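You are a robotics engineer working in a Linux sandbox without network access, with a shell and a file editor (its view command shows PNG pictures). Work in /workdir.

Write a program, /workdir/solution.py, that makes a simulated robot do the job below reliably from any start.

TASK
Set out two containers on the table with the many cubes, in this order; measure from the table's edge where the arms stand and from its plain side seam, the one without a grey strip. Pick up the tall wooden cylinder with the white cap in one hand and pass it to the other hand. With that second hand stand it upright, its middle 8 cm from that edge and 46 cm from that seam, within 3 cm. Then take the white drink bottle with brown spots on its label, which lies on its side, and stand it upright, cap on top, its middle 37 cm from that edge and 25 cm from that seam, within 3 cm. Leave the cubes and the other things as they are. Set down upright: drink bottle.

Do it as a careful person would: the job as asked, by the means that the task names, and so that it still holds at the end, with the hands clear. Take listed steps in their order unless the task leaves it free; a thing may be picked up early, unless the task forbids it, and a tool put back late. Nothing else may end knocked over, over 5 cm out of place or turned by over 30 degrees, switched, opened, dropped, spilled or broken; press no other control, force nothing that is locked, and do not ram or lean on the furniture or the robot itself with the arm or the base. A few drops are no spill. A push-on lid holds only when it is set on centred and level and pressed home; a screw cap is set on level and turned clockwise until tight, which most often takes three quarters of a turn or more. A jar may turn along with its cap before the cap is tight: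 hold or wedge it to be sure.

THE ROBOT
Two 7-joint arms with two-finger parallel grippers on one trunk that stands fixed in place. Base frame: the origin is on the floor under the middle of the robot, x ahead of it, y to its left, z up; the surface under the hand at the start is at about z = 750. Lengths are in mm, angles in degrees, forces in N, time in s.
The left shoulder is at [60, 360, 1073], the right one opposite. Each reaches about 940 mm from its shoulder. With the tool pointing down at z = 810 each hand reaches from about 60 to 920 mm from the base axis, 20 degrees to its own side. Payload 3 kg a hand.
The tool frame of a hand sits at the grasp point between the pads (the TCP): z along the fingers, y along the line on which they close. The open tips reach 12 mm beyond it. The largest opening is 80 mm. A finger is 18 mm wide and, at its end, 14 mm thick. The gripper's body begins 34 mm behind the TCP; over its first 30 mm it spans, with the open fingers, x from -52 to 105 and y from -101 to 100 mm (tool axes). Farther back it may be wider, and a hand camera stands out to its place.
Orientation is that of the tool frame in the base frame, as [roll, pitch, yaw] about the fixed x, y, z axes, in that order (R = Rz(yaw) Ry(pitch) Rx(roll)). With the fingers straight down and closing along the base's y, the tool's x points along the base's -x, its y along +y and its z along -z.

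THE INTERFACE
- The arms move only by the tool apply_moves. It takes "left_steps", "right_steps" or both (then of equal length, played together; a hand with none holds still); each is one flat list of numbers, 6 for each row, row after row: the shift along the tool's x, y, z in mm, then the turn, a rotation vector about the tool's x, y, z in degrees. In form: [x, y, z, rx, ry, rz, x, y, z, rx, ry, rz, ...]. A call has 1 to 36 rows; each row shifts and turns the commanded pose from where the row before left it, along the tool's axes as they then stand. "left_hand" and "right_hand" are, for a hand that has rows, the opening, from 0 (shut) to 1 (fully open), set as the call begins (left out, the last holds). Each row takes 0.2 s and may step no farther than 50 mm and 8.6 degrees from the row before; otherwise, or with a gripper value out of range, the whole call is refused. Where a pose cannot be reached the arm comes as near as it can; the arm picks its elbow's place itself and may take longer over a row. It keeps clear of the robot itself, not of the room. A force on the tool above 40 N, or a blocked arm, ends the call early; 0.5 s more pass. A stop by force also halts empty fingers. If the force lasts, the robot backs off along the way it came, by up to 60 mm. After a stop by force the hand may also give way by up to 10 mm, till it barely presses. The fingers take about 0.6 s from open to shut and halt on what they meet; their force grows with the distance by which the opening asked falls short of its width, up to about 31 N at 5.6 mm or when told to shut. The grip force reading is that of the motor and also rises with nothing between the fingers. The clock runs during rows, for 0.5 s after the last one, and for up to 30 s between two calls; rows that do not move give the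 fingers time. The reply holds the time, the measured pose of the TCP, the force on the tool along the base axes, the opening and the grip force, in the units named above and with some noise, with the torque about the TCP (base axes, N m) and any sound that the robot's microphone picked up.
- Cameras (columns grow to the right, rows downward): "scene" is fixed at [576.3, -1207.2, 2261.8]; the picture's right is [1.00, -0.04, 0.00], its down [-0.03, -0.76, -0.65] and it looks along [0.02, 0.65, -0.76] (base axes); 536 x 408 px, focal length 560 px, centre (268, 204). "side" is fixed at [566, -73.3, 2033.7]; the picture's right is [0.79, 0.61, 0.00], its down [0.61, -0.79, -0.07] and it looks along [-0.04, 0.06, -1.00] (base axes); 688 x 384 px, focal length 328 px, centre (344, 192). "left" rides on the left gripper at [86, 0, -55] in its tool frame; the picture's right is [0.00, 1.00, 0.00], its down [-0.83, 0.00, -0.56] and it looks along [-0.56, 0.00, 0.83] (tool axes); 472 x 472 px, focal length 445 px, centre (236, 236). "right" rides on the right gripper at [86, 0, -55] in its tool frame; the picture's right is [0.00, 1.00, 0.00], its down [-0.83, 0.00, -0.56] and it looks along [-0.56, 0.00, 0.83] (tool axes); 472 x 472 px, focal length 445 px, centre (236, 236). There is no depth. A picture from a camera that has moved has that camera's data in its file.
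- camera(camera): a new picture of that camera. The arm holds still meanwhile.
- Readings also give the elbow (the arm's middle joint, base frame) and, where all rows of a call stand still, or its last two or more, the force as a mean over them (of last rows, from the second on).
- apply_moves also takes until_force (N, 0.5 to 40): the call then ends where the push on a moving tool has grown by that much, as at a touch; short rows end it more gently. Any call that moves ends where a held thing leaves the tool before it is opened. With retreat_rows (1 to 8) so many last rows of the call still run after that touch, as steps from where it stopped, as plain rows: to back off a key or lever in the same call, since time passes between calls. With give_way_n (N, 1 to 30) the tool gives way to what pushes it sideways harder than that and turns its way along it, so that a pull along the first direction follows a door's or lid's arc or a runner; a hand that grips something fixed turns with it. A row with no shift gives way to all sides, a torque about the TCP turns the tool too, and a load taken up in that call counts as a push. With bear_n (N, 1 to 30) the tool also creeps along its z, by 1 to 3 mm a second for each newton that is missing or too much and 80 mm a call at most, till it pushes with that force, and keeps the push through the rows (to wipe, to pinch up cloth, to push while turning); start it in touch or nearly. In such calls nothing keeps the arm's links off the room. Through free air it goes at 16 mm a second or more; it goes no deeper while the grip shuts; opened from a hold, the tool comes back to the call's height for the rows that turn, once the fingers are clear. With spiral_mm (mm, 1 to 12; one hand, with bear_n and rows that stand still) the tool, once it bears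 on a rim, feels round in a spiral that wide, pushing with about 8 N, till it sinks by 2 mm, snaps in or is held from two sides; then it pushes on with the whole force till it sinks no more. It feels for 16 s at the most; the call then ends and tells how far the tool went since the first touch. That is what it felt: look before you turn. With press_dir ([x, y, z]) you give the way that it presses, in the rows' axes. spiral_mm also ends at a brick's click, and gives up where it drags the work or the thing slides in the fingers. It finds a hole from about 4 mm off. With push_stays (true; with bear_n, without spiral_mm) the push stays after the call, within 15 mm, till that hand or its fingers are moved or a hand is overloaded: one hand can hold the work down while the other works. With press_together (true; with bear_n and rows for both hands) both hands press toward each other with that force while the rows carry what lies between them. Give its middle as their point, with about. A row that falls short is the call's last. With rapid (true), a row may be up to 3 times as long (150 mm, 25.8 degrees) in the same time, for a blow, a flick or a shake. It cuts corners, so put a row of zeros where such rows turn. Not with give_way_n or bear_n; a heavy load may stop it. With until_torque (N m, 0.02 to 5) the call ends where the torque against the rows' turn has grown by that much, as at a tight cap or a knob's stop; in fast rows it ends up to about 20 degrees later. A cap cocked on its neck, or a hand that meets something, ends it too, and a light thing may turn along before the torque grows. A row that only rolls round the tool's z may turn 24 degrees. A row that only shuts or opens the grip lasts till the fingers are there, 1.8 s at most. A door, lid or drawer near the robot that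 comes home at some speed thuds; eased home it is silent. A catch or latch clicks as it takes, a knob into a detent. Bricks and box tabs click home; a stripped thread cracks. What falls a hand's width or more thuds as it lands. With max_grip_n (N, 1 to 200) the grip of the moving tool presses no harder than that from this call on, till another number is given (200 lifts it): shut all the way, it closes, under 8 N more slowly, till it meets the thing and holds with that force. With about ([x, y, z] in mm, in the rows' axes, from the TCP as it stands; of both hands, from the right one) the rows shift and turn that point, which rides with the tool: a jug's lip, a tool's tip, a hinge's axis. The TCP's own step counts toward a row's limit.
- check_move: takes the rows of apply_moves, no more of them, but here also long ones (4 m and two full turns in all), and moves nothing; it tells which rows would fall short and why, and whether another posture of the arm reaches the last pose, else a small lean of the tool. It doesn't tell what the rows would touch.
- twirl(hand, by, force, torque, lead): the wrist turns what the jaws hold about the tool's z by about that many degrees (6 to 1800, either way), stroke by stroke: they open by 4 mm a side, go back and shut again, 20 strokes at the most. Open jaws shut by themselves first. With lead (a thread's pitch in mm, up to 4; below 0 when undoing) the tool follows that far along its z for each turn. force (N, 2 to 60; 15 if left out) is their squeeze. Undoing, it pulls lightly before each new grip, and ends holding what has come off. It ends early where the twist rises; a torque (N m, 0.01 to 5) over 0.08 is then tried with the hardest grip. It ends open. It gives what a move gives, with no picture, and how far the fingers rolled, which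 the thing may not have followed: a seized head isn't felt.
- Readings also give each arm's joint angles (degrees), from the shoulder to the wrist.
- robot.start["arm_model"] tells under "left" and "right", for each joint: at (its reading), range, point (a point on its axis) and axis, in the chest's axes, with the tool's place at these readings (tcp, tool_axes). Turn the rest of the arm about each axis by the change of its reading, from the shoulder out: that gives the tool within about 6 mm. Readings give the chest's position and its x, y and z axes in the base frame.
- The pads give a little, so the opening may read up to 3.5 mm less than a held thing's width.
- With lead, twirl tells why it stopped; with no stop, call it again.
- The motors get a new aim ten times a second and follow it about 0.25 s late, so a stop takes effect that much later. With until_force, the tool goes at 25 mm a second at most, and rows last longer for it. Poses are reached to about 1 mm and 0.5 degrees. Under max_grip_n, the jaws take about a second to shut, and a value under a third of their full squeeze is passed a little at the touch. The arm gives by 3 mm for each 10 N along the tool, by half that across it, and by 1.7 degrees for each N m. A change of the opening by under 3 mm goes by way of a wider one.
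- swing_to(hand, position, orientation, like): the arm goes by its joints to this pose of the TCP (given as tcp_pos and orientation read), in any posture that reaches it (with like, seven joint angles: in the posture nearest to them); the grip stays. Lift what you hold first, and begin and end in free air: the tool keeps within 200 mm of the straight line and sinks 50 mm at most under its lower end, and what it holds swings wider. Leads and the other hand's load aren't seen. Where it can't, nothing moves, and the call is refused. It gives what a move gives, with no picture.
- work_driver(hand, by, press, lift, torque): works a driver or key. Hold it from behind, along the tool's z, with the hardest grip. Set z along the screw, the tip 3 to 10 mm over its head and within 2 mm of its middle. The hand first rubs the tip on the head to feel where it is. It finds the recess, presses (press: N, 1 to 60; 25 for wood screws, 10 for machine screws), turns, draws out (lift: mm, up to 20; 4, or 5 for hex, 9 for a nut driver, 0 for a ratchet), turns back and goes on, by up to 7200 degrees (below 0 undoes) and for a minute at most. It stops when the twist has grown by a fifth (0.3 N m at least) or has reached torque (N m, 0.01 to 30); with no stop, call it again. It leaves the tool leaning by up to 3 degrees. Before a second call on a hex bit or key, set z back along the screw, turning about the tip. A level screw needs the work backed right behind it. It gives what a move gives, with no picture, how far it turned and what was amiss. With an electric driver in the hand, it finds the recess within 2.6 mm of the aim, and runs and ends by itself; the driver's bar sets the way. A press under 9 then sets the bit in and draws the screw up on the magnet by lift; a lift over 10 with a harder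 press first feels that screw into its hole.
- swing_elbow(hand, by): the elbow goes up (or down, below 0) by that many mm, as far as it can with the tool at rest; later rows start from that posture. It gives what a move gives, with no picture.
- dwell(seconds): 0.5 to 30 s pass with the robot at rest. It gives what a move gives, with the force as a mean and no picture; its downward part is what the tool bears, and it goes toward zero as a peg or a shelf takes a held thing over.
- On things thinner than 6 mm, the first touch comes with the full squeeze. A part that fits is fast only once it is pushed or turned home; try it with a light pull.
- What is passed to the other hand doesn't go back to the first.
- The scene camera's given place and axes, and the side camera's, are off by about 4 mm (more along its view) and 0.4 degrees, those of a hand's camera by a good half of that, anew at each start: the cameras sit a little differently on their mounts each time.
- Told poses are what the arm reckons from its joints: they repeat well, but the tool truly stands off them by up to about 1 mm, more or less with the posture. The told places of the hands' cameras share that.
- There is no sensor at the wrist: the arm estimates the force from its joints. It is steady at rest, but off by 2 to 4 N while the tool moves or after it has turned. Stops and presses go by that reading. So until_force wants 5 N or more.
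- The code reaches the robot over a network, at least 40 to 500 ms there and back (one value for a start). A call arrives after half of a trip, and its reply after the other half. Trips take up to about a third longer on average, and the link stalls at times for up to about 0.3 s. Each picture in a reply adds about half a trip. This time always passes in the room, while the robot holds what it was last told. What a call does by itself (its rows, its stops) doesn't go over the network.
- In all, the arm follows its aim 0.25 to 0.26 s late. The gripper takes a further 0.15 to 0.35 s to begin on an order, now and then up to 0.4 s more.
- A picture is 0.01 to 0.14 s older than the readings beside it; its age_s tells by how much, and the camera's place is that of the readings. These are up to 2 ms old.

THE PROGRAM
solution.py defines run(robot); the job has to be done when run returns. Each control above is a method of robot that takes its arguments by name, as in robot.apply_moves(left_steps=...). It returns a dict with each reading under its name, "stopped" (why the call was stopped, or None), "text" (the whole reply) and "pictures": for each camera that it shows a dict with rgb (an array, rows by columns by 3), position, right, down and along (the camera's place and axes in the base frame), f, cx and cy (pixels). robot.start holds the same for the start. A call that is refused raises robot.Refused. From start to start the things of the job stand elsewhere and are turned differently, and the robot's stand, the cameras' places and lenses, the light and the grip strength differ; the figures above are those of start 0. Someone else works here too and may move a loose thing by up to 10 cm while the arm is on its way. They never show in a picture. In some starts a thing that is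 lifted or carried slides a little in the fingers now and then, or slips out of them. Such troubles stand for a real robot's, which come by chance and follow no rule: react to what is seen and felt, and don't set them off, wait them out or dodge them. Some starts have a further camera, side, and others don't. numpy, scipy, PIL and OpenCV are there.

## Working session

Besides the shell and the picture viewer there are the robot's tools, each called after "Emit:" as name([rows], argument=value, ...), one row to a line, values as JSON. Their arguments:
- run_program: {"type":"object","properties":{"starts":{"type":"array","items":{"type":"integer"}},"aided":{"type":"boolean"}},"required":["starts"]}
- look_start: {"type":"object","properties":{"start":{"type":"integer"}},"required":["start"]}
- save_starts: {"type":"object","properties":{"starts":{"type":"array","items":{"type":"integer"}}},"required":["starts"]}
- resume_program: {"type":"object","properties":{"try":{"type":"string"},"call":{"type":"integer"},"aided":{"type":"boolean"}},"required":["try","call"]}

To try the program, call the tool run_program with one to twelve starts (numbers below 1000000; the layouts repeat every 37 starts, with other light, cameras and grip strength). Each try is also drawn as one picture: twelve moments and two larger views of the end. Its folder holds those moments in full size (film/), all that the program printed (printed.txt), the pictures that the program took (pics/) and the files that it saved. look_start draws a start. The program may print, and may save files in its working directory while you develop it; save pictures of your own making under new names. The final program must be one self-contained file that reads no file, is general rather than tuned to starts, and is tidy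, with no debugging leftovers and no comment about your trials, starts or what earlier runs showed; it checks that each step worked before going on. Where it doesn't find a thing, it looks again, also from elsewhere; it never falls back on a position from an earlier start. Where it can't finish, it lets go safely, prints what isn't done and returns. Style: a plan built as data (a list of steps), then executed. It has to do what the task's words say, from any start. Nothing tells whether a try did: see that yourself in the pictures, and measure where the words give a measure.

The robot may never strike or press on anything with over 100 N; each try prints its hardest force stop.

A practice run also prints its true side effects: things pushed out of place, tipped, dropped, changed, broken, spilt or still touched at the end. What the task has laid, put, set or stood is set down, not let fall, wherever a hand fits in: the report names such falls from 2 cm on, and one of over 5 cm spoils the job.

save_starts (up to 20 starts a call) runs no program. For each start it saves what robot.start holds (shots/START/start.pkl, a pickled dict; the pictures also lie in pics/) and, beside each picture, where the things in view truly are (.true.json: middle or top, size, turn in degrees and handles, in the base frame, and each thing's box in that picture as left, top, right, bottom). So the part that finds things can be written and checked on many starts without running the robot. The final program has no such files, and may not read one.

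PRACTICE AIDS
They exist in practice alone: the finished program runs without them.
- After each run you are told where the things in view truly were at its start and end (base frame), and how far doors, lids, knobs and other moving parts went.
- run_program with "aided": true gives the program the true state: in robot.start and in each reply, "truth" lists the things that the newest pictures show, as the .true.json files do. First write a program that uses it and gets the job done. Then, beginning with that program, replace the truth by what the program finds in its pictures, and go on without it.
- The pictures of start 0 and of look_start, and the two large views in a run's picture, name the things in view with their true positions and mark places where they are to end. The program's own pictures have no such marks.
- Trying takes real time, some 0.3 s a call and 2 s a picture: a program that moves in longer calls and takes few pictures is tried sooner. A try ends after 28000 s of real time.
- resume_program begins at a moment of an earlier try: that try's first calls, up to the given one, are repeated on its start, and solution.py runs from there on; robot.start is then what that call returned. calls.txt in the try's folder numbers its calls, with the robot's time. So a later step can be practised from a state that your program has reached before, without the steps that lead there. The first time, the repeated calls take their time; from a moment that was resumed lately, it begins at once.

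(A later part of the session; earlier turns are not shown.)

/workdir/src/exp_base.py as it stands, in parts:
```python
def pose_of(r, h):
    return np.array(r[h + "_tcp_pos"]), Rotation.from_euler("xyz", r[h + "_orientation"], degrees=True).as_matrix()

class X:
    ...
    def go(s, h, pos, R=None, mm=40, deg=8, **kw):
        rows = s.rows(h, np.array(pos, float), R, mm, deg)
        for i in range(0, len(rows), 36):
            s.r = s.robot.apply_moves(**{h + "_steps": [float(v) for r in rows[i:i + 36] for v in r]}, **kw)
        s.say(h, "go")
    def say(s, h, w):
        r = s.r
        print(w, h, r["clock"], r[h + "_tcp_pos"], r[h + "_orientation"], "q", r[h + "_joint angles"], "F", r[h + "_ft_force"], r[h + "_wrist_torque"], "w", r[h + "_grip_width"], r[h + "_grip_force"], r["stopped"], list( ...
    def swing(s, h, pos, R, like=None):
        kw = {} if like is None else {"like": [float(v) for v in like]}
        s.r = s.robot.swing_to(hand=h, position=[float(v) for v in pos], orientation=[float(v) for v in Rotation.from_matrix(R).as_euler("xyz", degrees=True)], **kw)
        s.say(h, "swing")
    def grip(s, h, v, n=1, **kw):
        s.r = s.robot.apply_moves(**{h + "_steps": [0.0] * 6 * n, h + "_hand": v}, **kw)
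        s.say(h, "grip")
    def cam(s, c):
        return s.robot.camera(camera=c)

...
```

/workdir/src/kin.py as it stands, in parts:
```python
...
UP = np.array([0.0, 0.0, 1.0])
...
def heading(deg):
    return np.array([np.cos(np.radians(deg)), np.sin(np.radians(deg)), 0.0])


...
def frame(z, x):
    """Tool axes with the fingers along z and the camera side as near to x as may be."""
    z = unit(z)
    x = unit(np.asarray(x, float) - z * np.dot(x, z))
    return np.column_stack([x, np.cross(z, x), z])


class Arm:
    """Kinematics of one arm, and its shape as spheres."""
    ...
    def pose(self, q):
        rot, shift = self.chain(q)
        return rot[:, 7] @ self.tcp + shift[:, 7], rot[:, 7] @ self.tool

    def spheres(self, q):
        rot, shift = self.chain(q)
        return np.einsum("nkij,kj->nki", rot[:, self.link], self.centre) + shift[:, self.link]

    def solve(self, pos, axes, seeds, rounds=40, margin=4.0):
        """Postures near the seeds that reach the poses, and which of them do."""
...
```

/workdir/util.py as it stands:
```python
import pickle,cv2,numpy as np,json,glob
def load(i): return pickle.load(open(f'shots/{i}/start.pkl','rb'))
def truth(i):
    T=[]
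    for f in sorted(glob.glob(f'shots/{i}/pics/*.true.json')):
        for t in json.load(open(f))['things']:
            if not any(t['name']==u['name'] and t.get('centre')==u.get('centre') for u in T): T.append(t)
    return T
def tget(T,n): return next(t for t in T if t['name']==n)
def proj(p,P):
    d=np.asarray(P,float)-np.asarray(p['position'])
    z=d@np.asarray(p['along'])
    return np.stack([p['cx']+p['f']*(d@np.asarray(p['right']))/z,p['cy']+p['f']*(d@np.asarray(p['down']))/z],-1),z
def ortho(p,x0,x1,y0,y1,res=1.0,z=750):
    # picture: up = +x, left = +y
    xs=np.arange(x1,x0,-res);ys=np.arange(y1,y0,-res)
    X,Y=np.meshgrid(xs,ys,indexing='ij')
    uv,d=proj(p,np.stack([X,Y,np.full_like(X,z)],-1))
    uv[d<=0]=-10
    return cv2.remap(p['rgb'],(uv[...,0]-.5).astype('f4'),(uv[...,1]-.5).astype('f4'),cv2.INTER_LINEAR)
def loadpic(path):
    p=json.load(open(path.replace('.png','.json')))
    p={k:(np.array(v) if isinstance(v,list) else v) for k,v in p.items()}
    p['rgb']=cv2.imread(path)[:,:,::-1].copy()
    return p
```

View /workdir/v/o.png

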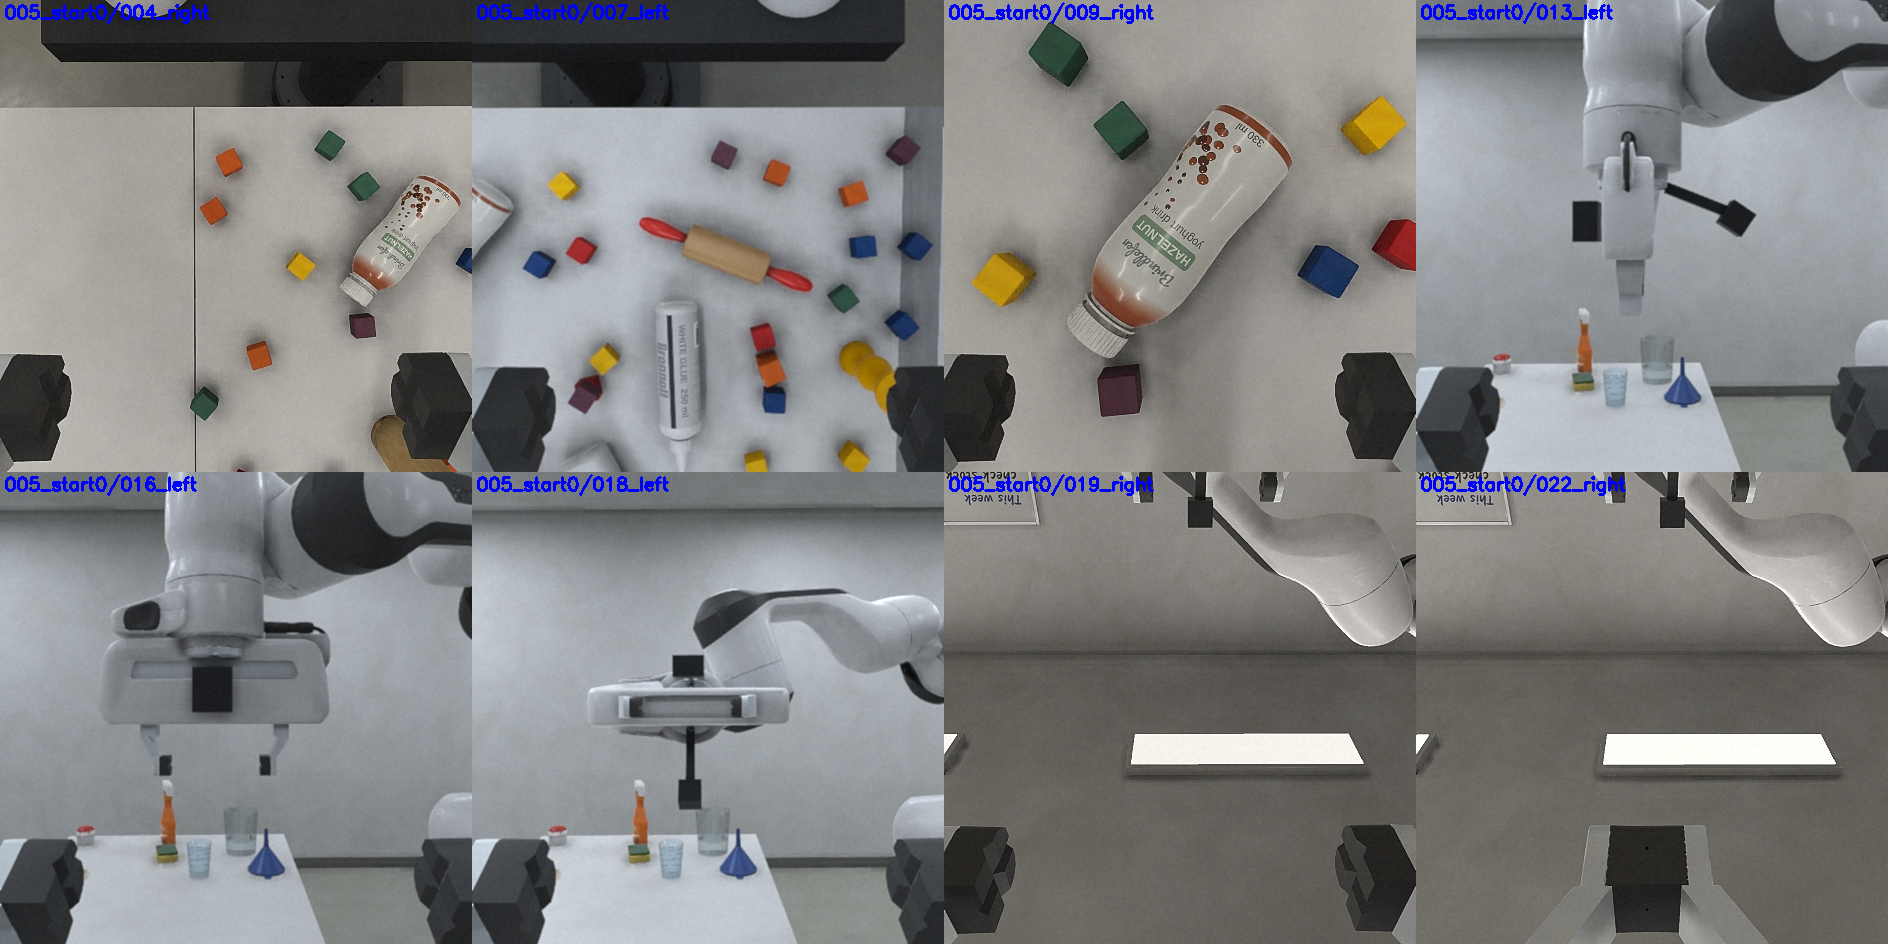

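```bash
cd /workdir; cat > t2.py <<'E'
import sys;sys.path.insert(0,'src')
from kin import *
from util import *
def plane(p,O,U,V,u0,u1,v0,v1,k=3):
    us=np.arange(u0,u1,1/k);vs=np.arange(v0,v1,1/k)
    A,B=np.meshgrid(us,vs)
    uv,d=proj(p,np.array(O)+A[...,None]*np.array(U)+B[...,None]*np.array(V))
    im=cv2.remap(p['rgb'],(uv[...,0]-.5).astype('f4'),(uv[...,1]-.5).astype('f4'),cv2.INTER_CUBIC)
    for u in range(u0,u1,20):
        for v in range(v0,v1,20): cv2.circle(im,((u-u0)*k,(v-v0)*k),1,(255,0,0),-1)
        cv2.putText(im,str(u),((u-u0)*k-8,12),0,.4,(255,0,0))
    for v in range(v0,v1,20): cv2.putText(im,str(v),(0,(v-v0)*k+4),0,.4,(255,0,0))
    return im
D='runs/005_start0/pics/'
a=plane(loadpic(D+'013_left.png'),[450,-200,1200],[-1,0,0],[0,0,-1],-100,140,-180,40)
b=plane(loadpic(D+'016_left.png'),[450,-200,1200],[-1,0,0],[0,0,-1],-120,120,-180,40)
ax=heading(-39.5)
c=plane(loadpic(D+'009_right.png'),[414,-57,779],ax,np.cross(ax,UP),-100,100,-60,60,k=6)
c=cv2.copyMakeBorder(c,0,0,0,1440-c.shape[1],0)
cv2.imwrite('v/o.png',np.vstack([np.hstack([a,b]),c])[:,:,::-1])
E
python3 t2.py
```

```text
(no output)
```

View /workdir/v/o.png

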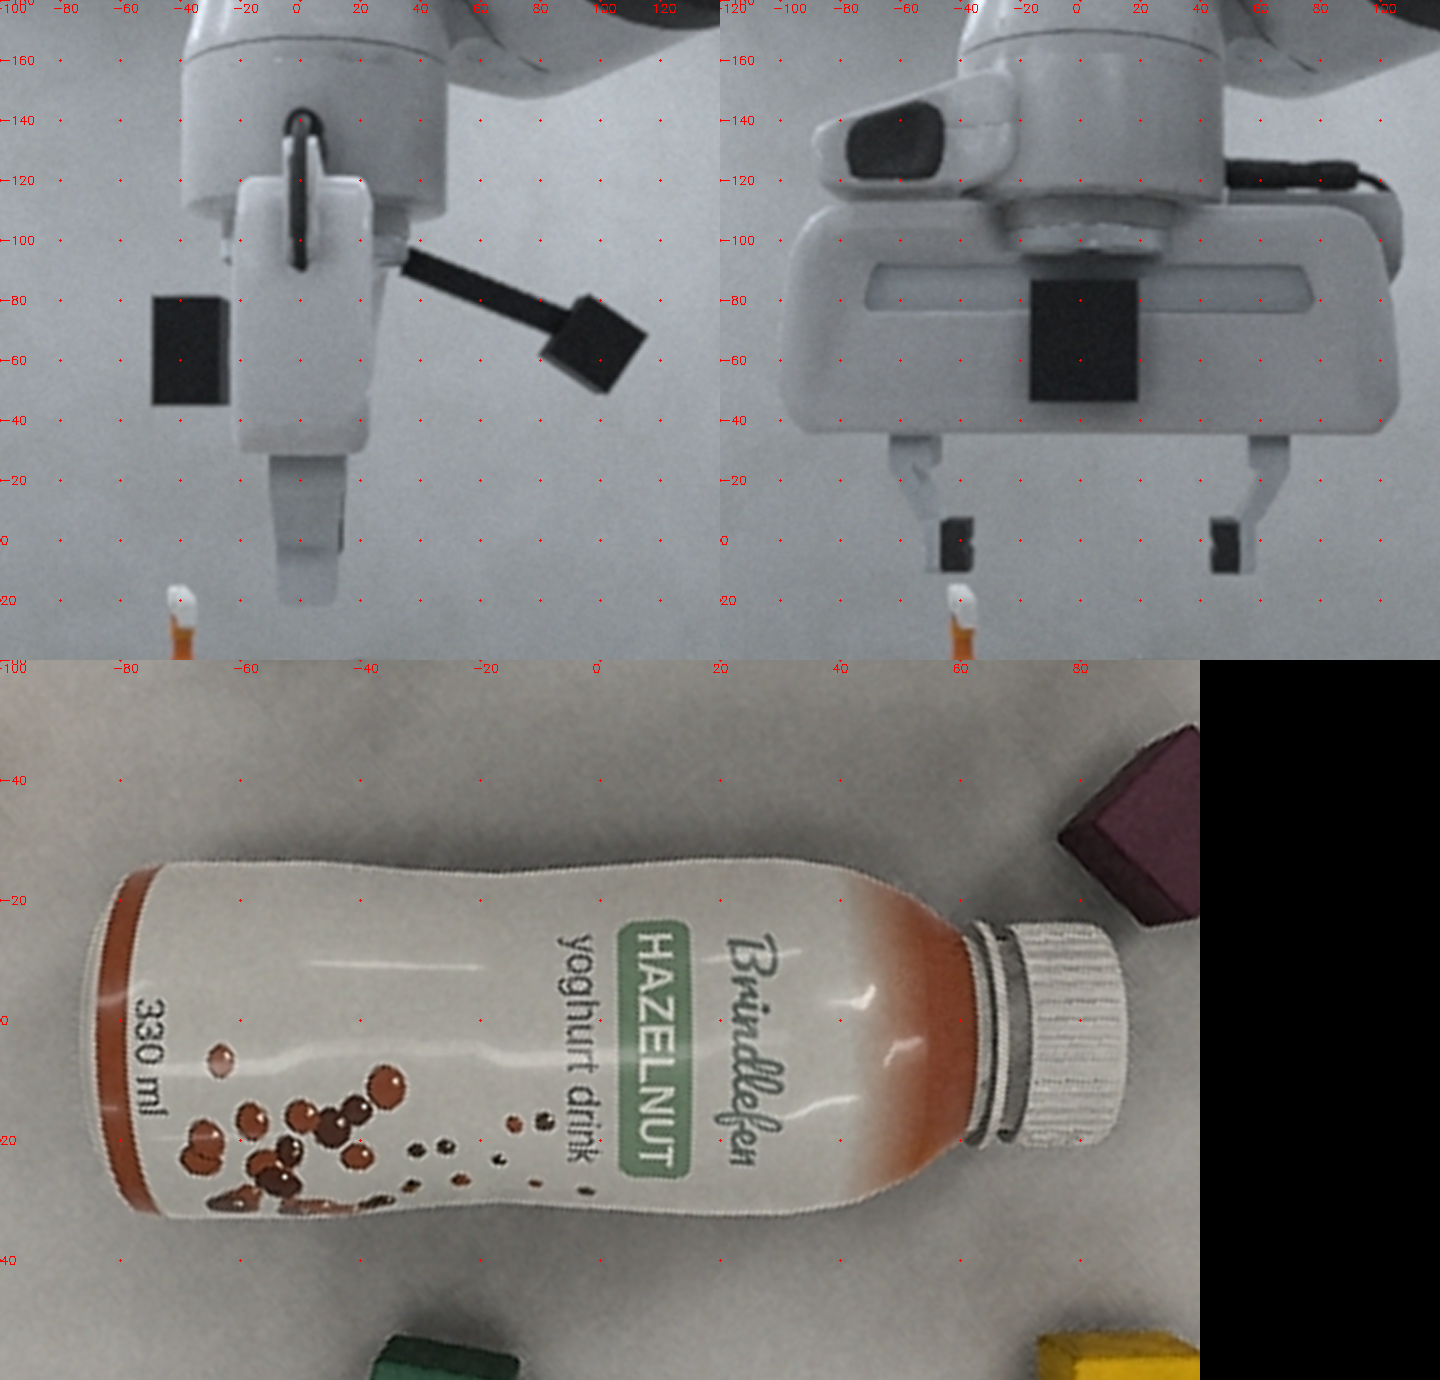

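```bash
cd /workdir; cat > src/plan.py <<'E'


# ---------------------------------------------------------------- posture and path planning

TABLE_Z = 750.0
LITTER = 60.0           # the cubes and lying things reach no higher above the table

# The gripper as spheres in its tool frame: x, y, z, radius.
FINGERS = np.array([(0, s * y, z, r) for s in (-1, 1) for y, z, r in ((47, 3, 11), (54, -16, 14))], float)
PALM = np.array([(0, y, z, 26) for y in (-80, -48, -16, 16, 48, 80) for z in (-55, -92)]
                + [(-35, 0, -63, 24), (94, 0, -66, 21), (58, 0, -82, 14)]
                + [(0, y, -130, 30) for y in (-70, 70)], float)


def gaps(centres, radii, capsules):
    """Least gap between the spheres (batch, sphere, 3) and capsules (end, end, radius)."""
    least = np.full(len(centres), 1e3)
    for a, b, r in capsules:
        along = b - a
        t = np.clip((centres - a) @ along / (along @ along + 1e-9), 0, 1)
        apart = np.linalg.norm(centres - a - t[..., None] * along, axis=2) - radii - r
        least = np.minimum(least, apart.min(1))
    return least


class Space:
    """What one arm has to keep clear of: the littered table, things on it, and the robot."""

    def __init__(self, arm, things, other=None, load=None):
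        self.arm, self.things, self.other = arm, things, other
        self.load = np.zeros((0, 4)) if load is None else load

    def body(self, q, parts):
        pos, axes = self.arm.pose(q)
        return pos[:, None] + parts[:, :3] @ axes.transpose(0, 2, 1), parts[:, 3]

    def clearance(self, q, at_work=False):
        """Least gap for each posture. At work, the fingers and the load may go down to the table."""
        links = self.arm.spheres(q)
        base, outer = self.arm.link <= 2, self.arm.link >= 3
        parts = PALM if at_work else np.vstack([PALM, FINGERS, self.load])
        hand, size = self.body(q, parts)
        centres = np.concatenate([links[:, outer], hand], 1)
        radii = np.concatenate([self.arm.radius[outer], size])
        floor = np.concatenate([np.full(outer.sum(), LITTER), np.full(len(size), 0 if at_work else LITTER)])
        least = (centres[..., 2] - radii - floor).min(1) - TABLE_Z
        least = np.minimum(least, gaps(centres, radii, self.things))
        own = np.linalg.norm(hand[:, :, None] - links[:, None, base], axis=3)
        least = np.minimum(least, (own - size[:, None] - self.arm.radius[base]).min((1, 2)))
        if self.other is not None:
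            apart = np.linalg.norm(centres[:, :, None] - self.other[:, :3], axis=3)
            least = np.minimum(least, (apart - radii[:, None] - self.other[:, 3]).min((1, 2)))
        return least

    def strain(self, q):
        """Cost of postures near the joints' ends, a stretched elbow or a straight wrist."""
        margin = np.minimum(q - self.arm.low, self.arm.high - q)
        return ((np.maximum(0, 25 - margin) / 12) ** 2).sum(1) + (np.maximum(0, 48 - q[:, 3]) / 10) ** 2 \
            + (np.maximum(0, np.abs(q[:, 0]) - 70) / 40) ** 2 + (np.maximum(0, np.abs(q[:, 2]) - 70) / 40) ** 2

    def postures(self, options, now, rng, seeds=16, need=4.0):
        """Ranks ways of running through one of the options. An option is (cost, poses), a pose is
        (position, axes, at work); neighbouring poses must be reached in neighbouring postures."""
        arm, count = self.arm, len(options)
        low = np.maximum(arm.low, [-80, -50, -80, 40, -160, -20, -360])
        high = np.minimum(arm.high, [80, 80, 80, 160, 160, 170, 360])
        q = rng.uniform(low, high, (count, seeds, 7))
        q[:, 0] = now
        q, which = q.reshape(-1, 7), np.repeat(np.arange(count), seeds)
        cost = np.array([o[0] for o in options], float)[which]
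        track = np.zeros((len(q), 0, 7))
        for k, (_, _, at_work) in enumerate(options[0][1]):
            pos = np.array([o[1][k][0] for o in options])[which]
            axes = np.array([o[1][k][1] for o in options])[which]
            before = q
            q, good = arm.solve(pos, axes, q, rounds=15 if k else 40)
            gap = self.clearance(q, at_work)
            good &= gap > need
            if k:
                good &= np.abs(q - before).max(1) < 45
            cost = cost + (self.strain(q) + (np.maximum(0, 40 - gap) / 15) ** 2) / len(options[0][1])
            track = np.concatenate([track, q[:, None]], 1)
            q, which, cost, track = q[good], which[good], cost[good], track[good]
            if not len(q):
                return []
        cost = cost + np.linalg.norm(track[:, 0] - now, axis=1) / 150
        return [(cost[i], which[i], track[i]) for i in np.argsort(cost)]

    def leg_gap(self, a, b, steps=20):
        """Least gap along straight joint paths; near the ends, no more is asked than they have."""
        a, b = np.broadcast_arrays(np.atleast_2d(a), np.atleast_2d(b))
        t = np.linspace(0, 1, steps)[None, :, None]
        q = a[:, None] * (1 - t) + b[:, None] * t
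        return self.clearance(q.reshape(-1, 7)).reshape(len(a), steps).min(1)

    def route(self, start, goal, rng):
        """Postures that lead from start to goal with room to spare, or None."""
        want = min(35.0, self.clearance(np.array([start, goal])).min() - 4)
        if self.leg_gap(start, goal, 40)[0] >= want:
            return [goal]
        for spread in (12, 25, 45):
            t = rng.uniform(0.1, 0.9, (150, 1))
            via = start * (1 - t) + goal * t + rng.normal(0, spread, (150, 7))
            via = np.clip(via, self.arm.low + 8, self.arm.high - 8)
            via = via[self.clearance(via) > want + 15]
            via = via[np.argsort(np.linalg.norm(via - start, axis=1) + np.linalg.norm(via - goal, axis=1))]
            for q in via[:60]:
                if self.leg_gap(np.array([start, q]), np.array([q, goal]), 30).min() >= want:
                    return [q, goal]
        return None
E
cat > t3.py <<'E'
import time
exec(open('src/kin.py').read()+open('src/plan.py').read())
from util import *
np.set_printoptions(precision=0,suppress=True,linewidth=200)
rng=np.random.default_rng(0)
V=lambda *a:np.array(a,float)
def side(az,tilt,up=1):
    return frame(heading(az)*np.cos(np.radians(tilt))-UP*np.sin(np.radians(tilt)),UP*up)
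for i in [0,1,2,4,5,9,10,14,21,35,36]:
    s=load(i);T=truth(i);t=tget(T,'middle table')['top'];o=V(t[0]-680,t[1]-100,0)
    c=V(*tget(T,'wooden cylinder')['centre'])
    things=[(V(557,430,750)+o,V(557,430,860)+o,25),(V(800,371,750)+o,V(800,371,890)+o,30)]
    R=Arm(s,'right');L=Arm(s,'left')
    opts=[];meta=[]
    for az in range(-30,151,10):
      for tilt in (0,8):
        for h in (190,):
            A=side(az,tilt);g=V(c[0],c[1],750+h);b=-heading(az)
            opts.append((0,[(g+b*110,A,False),(g+b*50,A,True),(g,A,True),(g+UP*70,A,True)]));meta.append((az,tilt,h))
    t0=time.time();r=Space(R,things).postures(opts,V(*s['right_joint angles']),rng)
    print(i,c,len(r),round(time.time()-t0,2))
    for k in r[:2]: print('   pick',round(k[0],2),meta[k[1]],k[2][2],Space(R,things).clearance(k[2],True))
    opts=[];meta=[]
    for az in range(-180,31,10):
      for tilt in (0,8):
            A=side(az,tilt);g=V(330,160,750+135)+o;b=-heading(az)
            opts.append((0,[(g+UP*80,A,True),(g,A,True),(g+b*70,A,True),(g+b*70+UP*100,A,True)]));meta.append((az,tilt))
    r=Space(L,things).postures(opts,V(*s['left_joint angles']),rng)
    for k in r[:2]: print('   place',round(k[0],2),meta[k[1]],k[2][1],Space(L,things).clearance(k[2],True))
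    opts=[];meta=[]
    for az in range(-30,211,10):
      for tilt in (12,):
            A=side(az,tilt);g=V(620,-50,750+91)+o;b=-heading(az)
            opts.append((0,[(g+UP*80,A,True),(g,A,True),(g+b*70,A,True),(g+b*70+UP*100,A,True)]));meta.append((az,tilt))
    r=Space(R,things).postures(opts,V(*s['right_joint angles']),rng)
    for k in r[:2]: print('   bplace',round(k[0],2),meta[k[1]],k[2][1],Space(R,things).clearance(k[2],True))
    ax=heading(-39.5);A=frame(-UP*np.cos(.21)-ax*np.sin(.21),ax);g=V(414,-57,782)+o+ax*10
    r=Space(R,things).postures([(0,[(g+UP*120,A,False),(g,A,True)])],V(*s['right_joint angles']),rng,seeds=60)
    for k in r[:1]: print('   bpick',round(k[0],2),k[2][1],Space(R,things).clearance(k[2],True))
E
python3 t3.py
```

```text
0 [657. -54. 868.] 233 0.35
   pick 0.66 (90, 8, 190) [ -1.  36.  15. 106.  88.  70.  39.] [ 84.  84.  84. 151.]
   pick 0.67 (100, 8, 190) [-5. 41. 18. 99. 76. 76. 43.] [ 82.  82.  82. 149.]
   place 0.41 (-170, 8) [  4.  31.  14. 123.  25. 103.  18.] [120.  41.  41. 138.]
   place 0.42 (-170, 8) [  9.  31.   9. 123.  27. 104.  16.] [121.  41.  41. 140.]
   bplace 3.31 (80, 12) [ -2.  41.  19. 114. 101.  59.  24.] [ 84.   6.   6. 103.]
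   bplace 3.31 (80, 12) [  7.  39.   9. 114. 104.  64.  25.] [ 84.   6.   6. 103.]
   bpick 0.94 [  16.   24.   20.  140.   10.   21. -115.] [166.  46.]
1 [ 958. -253.  868.] 107 0.3
   pick 0.98 (40, 8, 190) [ -5.  67.  16.  51. 100.  35.  54.] [ 85.  81.  77. 145.]
   pick 0.99 (40, 8, 190) [ -3.  67.  12.  51. 103.  36.  54.] [ 84.  81.  77. 145.]
   place 0.58 (-160, 8) [ 32.  37.   2. 111.  54. 100.  26.] [113.  36.  35. 121.]
   place 0.58 (-160, 8) [ 33.  37.   1. 111.  54. 101.  26.] [113.  36.  35. 121.]
   bplace 3.3 (80, 12) [-19.  38.  12. 118.  82.  72.  26.] [ 83.   6.   6. 102.]
   bplace 3.32 (80, 12) [ -7.  37.  -0. 118.  87.  78.  26.] [ 83.   6.   6. 102.]
   bpick 1.12 [  23.   15.   -7.  153.   32.   23. -155.] [166.  46.]
2 [901.   7. 868.] 99 0.32
   pick 1.0 (50, 8, 190) [ 17.  71.  11.  44. 108.  28.  53.] [ 88.  84.  77. 145.]
   pick 1.0 (50, 0, 190) [ 15.  71.  14.  45. 119.  35.  42.] [ 63.  60.  54. 122.]
   place 0.45 (-160, 8) [  7.  27.   2. 129.  29. 103.  12.] [121.  41.  41. 125.]
   place 0.45 (-170, 8) [  8.  29.   4. 125.  22. 105.  11.] [121.  41.  41. 141.]
   bplace 3.35 (80, 12) [ -2.  44.  25. 110. 102.  53.  23.] [ 84.   6.   6. 103.]
   bplace 3.35 (80, 12) [  9.  41.  13. 111. 107.  59.  25.] [ 84.   6.   6. 103.]
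   bpick 0.87 [  15.   28.   25.  134.    1.   22. -104.] [166.  46.]
4 [ 609. -120.  868.] 253 0.37
   pick 0.63 (100, 8, 190) [-12.  33.  18. 112.  74.  80.  38.] [ 84.  84.  84. 151.]
   pick 0.63 (100, 8, 190) [-13.  33.  19. 112.  73.  79.  38.] [ 84.  84.  84. 151.]
   place 0.44 (-170, 8) [  9.  31.   9. 123.  26. 104.  16.] [121.  41.  41. 139.]
   place 0.44 (-160, 8) [  7.  28.   8. 127.  33. 101.  16.] [120.  41.  41. 123.]
   bplace 3.34 (80, 12) [  1.  40.  16. 114. 102.  60.  24.] [ 84.   6.   6. 103.]
   bplace 3.34 (80, 12) [ -6.  42.  23. 114.  99.  56.  23.] [ 84.   6.   6. 103.]
   bpick 0.84 [  17.   24.   19.  140.   11.   21. -116.] [166.  46.]
5 [ 941. -125.  868.] 114 0.52
   pick 0.96 (50, 8, 190) [-1. 73. 30. 45. 82. 31. 59.] [ 84.  80.  75. 143.]
   pick 0.97 (50, 8, 190) [  8.  70.   6.  45. 103.  39.  59.] [ 82.  79.  75. 143.]
   place 0.49 (-160, 8) [ 18.  32.   8. 121.  43.  99.  22.] [116.  39.  38. 122.]
   place 0.49 (-160, 8) [ 10.  33.  15. 121.  41.  97.  24.] [115.  38.  37. 122.]
   bplace 3.3 (80, 12) [  1.  37.   4. 118.  96.  72.  25.] [ 83.   6.   6. 103.]
   bplace 3.31 (90, 12) [ -0.  40.   3. 112.  85.  77.  28.] [ 82.   5.   6. 101.]
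   bpick 0.96 [  21.   18.    7.  148.   26.   21. -137.] [166.  46.]
9 [ 633. -175.  868.] 232 0.37
   pick 0.62 (90, 8, 190) [-19.  32.  20. 114.  78.  76.  37.] [ 85.  85.  85. 152.]
   pick 0.62 (90, 8, 190) [-21.  32.  22. 114.  77.  75.  37.] [ 85.  85.  85. 152.]
   place 0.5 (-160, 8) [  3.  29.  11. 127.  32. 100.  17.] [119.  41.  41. 123.]
   place 0.5 (-160, 8) [ 12.  28.   2. 127.  34. 102.  15.] [121.  41.  41. 124.]
   bplace 3.32 (80, 12) [  4.  40.  12. 114. 103.  62.  24.] [ 84.   6.   6. 103.]
   bplace 3.32 (80, 12) [  5.  39.  11. 114. 103.  63.  24.] [ 84.   6.   6. 103.]
   bpick 0.92 [  17.   24.   19.  140.   11.   21. -116.] [166.  46.]
10 [900. -22. 868.] 115 0.31
   pick 0.8 (60, 8, 190) [ 9. 70. 19. 47. 90. 38. 59.] [ 82.  79.  75. 143.]
   pick 0.81 (60, 8, 190) [11. 70. 14. 47. 95. 40. 59.] [ 81.  79.  75. 143.]
   place 0.46 (-160, 8) [  5.  27.   4. 129.  28. 102.  13.] [121.  41.  41. 125.]
   place 0.46 (-160, 8) [  9.  27.   0. 129.  29. 103.  12.] [121.  41.  41. 125.]
   bplace 3.33 (80, 12) [  6.  42.  16. 111. 106.  57.  24.] [ 84.   6.   6. 103.]
   bplace 3.35 (80, 12) [-10.  47.  34. 110.  98.  47.  22.] [ 85.   6.   6. 104.]
   bpick 0.93 [  16.   28.   24.  134.    2.   22. -105.] [166.  46.]
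14 [ 973. -364.  868.] 101 0.29
   pick 1.15 (-30, 8, 190) [   5.   69.   -4.   47. -111.   34.  -55.] [ 96.  96.  91. 151.]
   pick 1.17 (-30, 0, 190) [  10.   71.  -13.   47. -115.   38.  -44.] [ 78.  78.  78. 148.]
   place 0.67 (-150, 8) [ 40.  40.   2. 106.  69.  93.  32.] [109.  33.  32.  90.]
   place 0.67 (-150, 8) [ 28.  41.  15. 106.  63.  87.  34.] [108.  31.  31.  90.]
   bplace 3.46 (80, 12) [-20.  40.   1. 113.  76.  83.  27.] [ 82.   6.   6. 102.]
   bplace 3.46 (70, 12) [-19.  36.   1. 120.  86.  78.  25.] [ 84.   6.   6. 103.]
   bpick 1.25 [  33.   16.  -29.  153.   38.   27. -173.] [166.  46.]
21 [603.  53. 868.] 246 0.34
   pick 0.64 (100, 8, 190) [ -5.  41.  32. 104.  80.  61.  41.] [ 83.  83.  83. 150.]
   pick 0.64 (100, 8, 190) [ 11.  37.  13. 104.  89.  70.  40.] [ 84.  84.  84. 150.]
   place 0.5 (-160, 8) [  7.  27.   1. 129.  29. 103.  12.] [121.  41.  41. 125.]
   place 0.5 (-170, 8) [  2.  30.  11. 125.  21. 104.  14.] [121.  41.  41. 141.]
   bplace 3.32 (80, 12) [  7.  42.  15. 111. 106.  58.  24.] [ 84.   6.   6. 103.]
   bplace 3.33 (80, 12) [ -2.  44.  25. 110. 102.  52.  23.] [ 84.   6.   6. 104.]
   bpick 0.91 [  13.   29.   26.  134.   -1.   22. -102.] [166.  46.]
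35 [ 934. -102.  868.] 116 0.31
   pick 0.97 (50, 8, 190) [ 5. 70. 18. 46. 95. 34. 57.] [ 84.  81.  76. 144.]
   pick 0.98 (50, 8, 190) [  7.  70.  12.  47. 101.  36.  57.] [ 83.  80.  75. 144.]
   place 0.44 (-170, 8) [ 18.  35.  10. 115.  36. 103.  22.] [116.  39.  38. 135.]
   place 0.44 (-160, 8) [ 16.  32.   9. 121.  43.  99.  22.] [116.  39.  38. 122.]
   bplace 3.34 (80, 12) [-13.  39.  18. 118.  91.  64.  25.] [ 83.   6.   6. 102.]
   bplace 3.35 (80, 12) [ -1.  37.   5. 118.  96.  71.  25.] [ 83.   6.   6. 103.]
   bpick 0.88 [  12.   18.   15.  149.   19.   20. -133.] [166.  46.]
36 [ 942. -112.  868.] 109 0.32
   pick 1.04 (40, 0, 190) [  9.  70.  10.  47. 125.  35.  39.] [ 64.  61.  55. 123.]
   pick 1.05 (-10, 8, 190) [  17.   69.    0.   46. -118.   31.  -54.] [ 96.  96.  94. 153.]
   place 0.45 (-170, 8) [ 17.  35.  11. 115.  35. 103.  22.] [116.  39.  37. 134.]
   place 0.45 (-180, 8) [ 19.  38.  12. 110.  29. 107.  22.] [117.  39.  38. 135.]
   bplace 3.33 (80, 12) [ -1.  37.   6. 118.  95.  71.  25.] [ 83.   6.   6. 103.]
   bplace 3.33 (80, 12) [-17.  40.  23. 118.  89.  62.  25.] [ 83.   6.   6. 102.]
   bpick 0.9 [  26.   18.    3.  148.   29.   22. -140.] [166.  46.]
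```

```bash
cd /workdir; cat > src/e2.py <<'E'

V=lambda *a:np.array(a,float)
def side(az,tilt,up=1):
    return frame(heading(az)*np.cos(np.radians(tilt))-UP*np.sin(np.radians(tilt)),UP*up)
OTHER={"left":"right","right":"left"}
class Y(X):
    rng=np.random.default_rng(0)
    things=[]
    def q(s,h): return np.array(s.r[h+"_joint angles"])
    def space(s,h,load=None,extra=(),other=True):
        o=OTHER[h];A=s.arms[o];q=s.q(o)
        c,r=Space(A,[]).body(q,np.vstack([PALM,FINGERS]))
        oth=np.column_stack([np.vstack([A.spheres(q)[0],c[0]]),np.concatenate([A.radius,r])])
        return Space(s.arms[h],s.things+list(extra),oth if other else None,load)
    def travel(s,h,goal,sp):
        path=sp.route(s.q(h),goal,s.rng)
        print("route",h,None if path is None else len(path))
        for q in path:
            a=s.q(h);n=int(np.ceil(np.abs(q-a).max()/60))
            for k in range(1,n+1):
                qq=a+(q-a)*k/n;p,R=s.arms[h].pose(qq)
                s.swing(h,p[0],R[0],qq);print("    want",qq.round(1))
    def truth(s,name,cams=("side","scene","right","left")):
        for c in cams:
            T=s.cam(c)["truth"]
            T=T["things"] if isinstance(T,dict) else T
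            for t in T:
                if t["name"]==name:
                    print("   TRUTH",name,t["centre"],t.get("yaw"),t.get("tilt"));return t
def run(robot):
    x=Y(robot)
    T=robot.start["truth"];T=T["things"] if isinstance(T,dict) else T
    g=lambda n:next(t for t in T if t["name"]==n)
    t=g("middle table")["top"];o=V(t[0]-680,t[1]-100,0)
    x.things=[(V(557,430,750)+o,V(557,430,860)+o,25),(V(800,371,750)+o,V(800,371,890)+o,30)]
    for h in ("left","right"):
        p,R=pose_of(x.r,h);x.go(h,[p[0],p[1],1200])
    x.go("left",[400,330,1200])
    c=V(*g("wooden cylinder")["centre"])
    cyl=lambda c:(V(c[0],c[1],760),V(c[0],c[1],975),27)
    for attempt in range(3):
        opts=[]
        for az in range(-30,151,10):
            A=side(az,5);gp=V(c[0],c[1],940);b=-heading(az)
            opts.append((0,[(gp+b*110,A,False),(gp+b*50,A,True),(gp,A,True),(gp+UP*70,A,True)]))
        _,k,tr=x.space("right").postures(opts,x.q("right"),x.rng)[0];P=opts[k][1]
        x.travel("right",tr[0],x.space("right",extra=[cyl(c)]))
        c2=V(*x.truth("wooden cylinder",("right","side"))["centre"])
        if np.linalg.norm(c2-c)<3: break
        print("MOVED",c,c2);c=c2
    x.go("right",P[2][0],P[2][1],mm=15)
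    x.cam("right")
    x.grip("right",0)
    x.go("right",P[3][0],P[3][1],mm=12)
    x.grip("right",0,3)
    x.truth("wooden cylinder",("right",))
    def load(h,c):
        p,R=pose_of(x.r,h);return np.array([list(R.T@(UP*d))+[27] for d in np.linspace(-c+20,240-c-20,6)])
    gp=V(470,o[1]*0.4,1030)
    opts=[(0,[(gp,side(az,5),False)]) for az in (90,)]
    sp=x.space("right",load("right",190))
    _,k,tr=sp.postures(opts,x.q("right"),x.rng)[0]
    x.travel("right",tr[0],sp)
    x.truth("wooden cylinder",("right",))
    g2=gp-UP*52
    opts=[(0,[(g2-heading(az)*110,side(az,5),False)]) for az in (-90,)]
    sp=x.space("left",extra=[(gp-UP*170,gp+UP*30,27)])
    _,k,tr=sp.postures(opts,x.q("left"),x.rng)[0]
    x.travel("left",tr[0],sp)
    x.truth("wooden cylinder",("left",))
    x.go("left",g2,side(-90,5),mm=15)
    print(x.r["text"][:300])
    x.cam("left")
    x.grip("left",0);x.say("right","")
    x.grip("right",1);x.say("left","")
    x.go("right",gp-heading(90)*110,mm=20)
    x.truth("wooden cylinder",("right",))
    x.go("right",[400,-330,1150])
    opts=[]
    for az in range(-180,31,10):
        A=side(az,5);gq=V(330,160,750+138)+o;b=-heading(az)
        opts.append((0,[(gq+UP*80,A,True),(gq,A,True),(gq+b*70,A,True),(gq+b*70+UP*130,A,True)]))
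    sp=x.space("left",load("left",138))
    _,k,tr=sp.postures(opts,x.q("left"),x.rng)[0];P=opts[k][1]
    x.travel("left",tr[0],sp)
    x.truth("wooden cylinder",("left",))
    x.go("left",P[1][0]+UP*25,P[1][1],mm=15)
    x.go("left",P[1][0]-UP*15,P[1][1],mm=3,until_force=6)
    x.grip("left",0,3)
    x.grip("left",1)
    x.go("left",P[2][0],mm=15)
    x.truth("wooden cylinder",("left",))
    x.go("left",P[3][0],mm=25)
    x.things=x.things+[cyl(V(330,160,0)+o)]
    sp=x.space("left")
    x.travel("left",sp.postures([(0,[(V(380,380,1200),frame(-UP,[-1,0,0]),False)])],x.q("left"),x.rng)[0][2][0],sp)
    t=x.truth("hazelnut drink bottle")
    for attempt in range(3):
        c=V(*t["centre"]);ax=heading(t["yaw"]+90);al=np.radians(12)
        A=frame(-UP*np.cos(al)-ax*np.sin(al),ax);gp=c+ax*8+UP*3
        sp=x.space("right")
        _,k,tr=sp.postures([(0,[(gp+UP*130,A,False),(gp,A,True)])],x.q("right"),x.rng,seeds=60)[0]
        x.travel("right",tr[0],sp)
        t=x.truth("hazelnut drink bottle",("right","side"))
        if np.linalg.norm(t["centre"]-c)<3: break
        print("MOVED")
    x.go("right",gp,A,mm=15)
    x.cam("right")
    x.grip("right",0)
    x.go("right",gp+UP*150,A,mm=15)
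    x.grip("right",0,3)
    x.truth("hazelnut drink bottle",("right",))
    opts=[]
    for az in range(-30,211,10):
        A=side(az,12);gq=V(620,-50,750+89)+o;b=-heading(az);gq=gq+b*3
        opts.append((0,[(gq+UP*90,A,True),(gq,A,True),(gq+b*70,A,True),(gq+b*70+UP*100,A,True)]))
    p,R=pose_of(x.r,"right")
    sp=x.space("right",np.array([list(R.T@(ax*d))+[30] for d in np.linspace(-70,60,5)]))
    _,k,tr=sp.postures(opts,x.q("right"),x.rng)[0];P=opts[k][1]
    x.travel("right",tr[0],sp)
    x.truth("hazelnut drink bottle",("right",))
    x.go("right",P[1][0]+UP*25,P[1][1],mm=15)
    x.go("right",P[1][0]-UP*15,P[1][1],mm=3,until_force=6)
    x.grip("right",0,3)
    x.grip("right",1)
    x.go("right",P[2][0],mm=15)
    x.truth("hazelnut drink bottle",("right",))
    x.go("right",P[3][0],mm=25)
    x.cam("right");x.cam("scene")
E
cat src/kin.py src/plan.py src/exp_base.py src/e2.py > solution.py
```

```text
(no output)
```

Emit:
run_program(starts=[0], aided=true)

```text
start 0: the program crashed; ended at 65 s after 46 calls; force stops 0; side effects: drink cocoa is still touched; picture: runs/006_start0/film.png
truly, at the start (base frame, mm): wooden cylinder middle [657.0, -54.0, 868.0], turned -150.0 degrees; middle table top [680.0, 100.0, 750.0], turned 90.0 degrees; hazelnut drink bottle middle [414.0, -57.0, 779.0], turned -129.0 degrees; white cylinder cap middle [657.0, -54.0, 977.0], turned -150.0 degrees; bottle cap middle [473.0, -106.0, 778.0], turned -129.0 degrees; cube middle [553.0, -220.0, 762.0], turned 108.0 degrees; cube middle [560.0, 318.0, 787.0], turned 113.0 degrees; cube middle [517.0, -94.0, 762.0], turned 96.0 degrees; cube middle [444.0, -170.0, 762.0], turned 141.0 degrees; bottle cap middle [800.0, 371.0, 907.0], turned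 65.0 degrees; glue bottle middle [570.0, 211.0, 774.0], turned -88.0 degrees; cube middle [612.0, -287.0, 762.0], turned 139.0 degrees; nozzle cap middle [667.0, 214.0, 773.0], turned -88.0 degrees; cube middle [590.0, 103.0, 787.0], turned 148.0 degrees; cube middle [561.0, 318.0, 762.0], turned 104.0 degrees; yellow spindle middle [557.0, 430.0, 811.0], turned 90.0 degrees
truly, at the end (base frame, mm): wooden cylinder middle [331.0, 162.0, 868.0], turned 180.0 degrees; middle table top [680.0, 100.0, 750.0], turned 90.0 degrees; hazelnut drink bottle middle [415.0, -58.0, 930.0], turned -129.0 degrees; bottle cap middle [474.0, -106.0, 930.0], turned -129.0 degrees; cube middle [347.0, -93.0, 762.0], turned 130.0 degrees; cube middle [517.0, -94.0, 762.0], turned 96.0 degrees; cube middle [439.0, 42.0, 762.0], turned 148.0 degrees; cube middle [444.0, -170.0, 762.0], turned 141.0 degrees; cube middle [297.0, -134.0, 762.0], turned 145.0 degrees; cube middle [344.0, 72.0, 762.0], turned 132.0 degrees; cube middle [422.0, 93.0, 762.0], turned 147.0 degrees; white cylinder cap middle [331.0, 162.0, 977.0], turned 180.0 degrees; cube middle [553.0, -220.0, 762.0], turned 108.0 degrees; cube middle [376.0, -275.0, 762.0], turned 123.0 degrees; cube middle [590.0, 103.0, 787.0], turned 148.0 degrees; cube middle [317.0, -256.0, 762.0], turned 117.0 degrees
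truly, parts that move: rolling pin handle turns from 0 (shut) to 360 (open) degrees: 0 at the start, 0 to 0 on the way, 0 at the end
27.8] F [0.4, 1.2, 0.1] [-0.13, 0.18, -0.12] w 80.0 0.0 None []
route left 1
swing left 48.0 [354.6, 291.3, 1071.0] [-156.1, -40.3, -162.5] q [-2.0, -24.2, -5.1, 145.6, 29.0, 93.2, 12.8] F [-1.1, -0.2, -1.0] [-0.32, 0.08, 0.16] w 80.0 0.1 None []
    want [ -1.  -24.3  -6.  145.6  28.7  93.   13.3]
swing left 49.5 [380.0, 380.3, 1200.2] [-179.9, 0.0, -179.8] q [0.5, -43.5, -2.9, 138.5, -1.9, 84.9, -1.3] F [-1.6, -2.0, -1.7] [0.07, -0.04, 0.19] w 80.0 0.0 None []
    want [  0.9 -43.5  -3.1 138.6  -2.2  84.9  -1.2]
   TRUTH hazelnut drink bottle [414.0, -57.0, 779.0] -129.0 90
route right 1
swing right 51.9 [407.1, -265.9, 1019.6] [132.1, -37.2, 173.1] q [-29.2, -11.7, 19.8, 145.2, 49.1, 88.8, -8.4] F [1.8, -1.2, -0.3] [0.08, 0.34, 0.26] w 80.0 0.0 None []
    want [-30.  -11.7  20.6 145.1  49.   89.   -8.3]
swing right 54.0 [419.0, -197.6, 938.9] [147.8, 3.4, -125.9] q [-16.1, -3.7, 29.9, 143.2, 31.2, 64.1, -61.5] F [0.5, -0.5, 1.2] [-0.07, -0.15, 0.02] w 80.0 0.0 None []
    want [-19.2  -3.8  32.9 143.1  31.3  64.4 -61.7]
swing right 56.1 [420.4, -61.7, 912.2] [179.9, 11.8, -39.0] q [-3.2, 3.9, 40.1, 140.9, 13.9, 40.0, -115.1] F [-0.1, -2.6, 0.8] [0.1, -0.47, -0.15] w 80.0 0.0 None []
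    want [  -8.4    4.2   45.1  141.1   13.6   39.8 -115. ]
   TRUTH hazelnut drink bottle [414.0, -57.0, 779.0] -129.0 90
go right 58.7 [419.8, -61.9, 780.6] [-180.0, 12.2, -39.1] q [2.7, 26.8, 31.0, 140.1, -5.6, 20.7, -104.2] F [-1.1, -2.9, 2.3] [0.17, -0.52, -0.25] w 80.0 0.2 None []
grip right 60.7 [419.8, -61.9, 780.8] [-180.0, 12.1, -39.1] q [2.8, 26.8, 31.0, 140.1, -5.6, 20.7, -104.1] F [-0.2, -1.2, 2.1] [-0.02, -0.42, -0.19] w 56.4 31.4 None []
go right 63.6 [420.7, -62.8, 932.7] [-180.0, 12.2, -39.1] q [-9.2, 0.6, 45.8, 140.3, 16.7, 43.5, -116.8] F [0.2, -2.3, -0.3] [0.07, -0.34, -0.11] w 56.4 30.7 None []
grip right 64.8 [420.7, -62.6, 932.5] [-179.9, 12.2, -39.1] q [-9.2, 0.6, 45.8, 140.3, 16.6, 43.5, -116.8] F [-0.1, -2.6, 0.3] [0.11, -0.4, -0.1] w 56.4 30.5 None []
   TRUTH hazelnut drink bottle [415.0, -58.0, 930.0] -129.0 90
Traceback (most recent call last):
  File "solution.py", line 376, in run
    _,k,tr=sp.postures(opts,x.q("right"),x.rng)[0];P=opts[k][1]
           ~~~~~~~~~~~~~~~~~~~~~~~~~~~~~~~~~~~~^^^
IndexError: list index out of range
```

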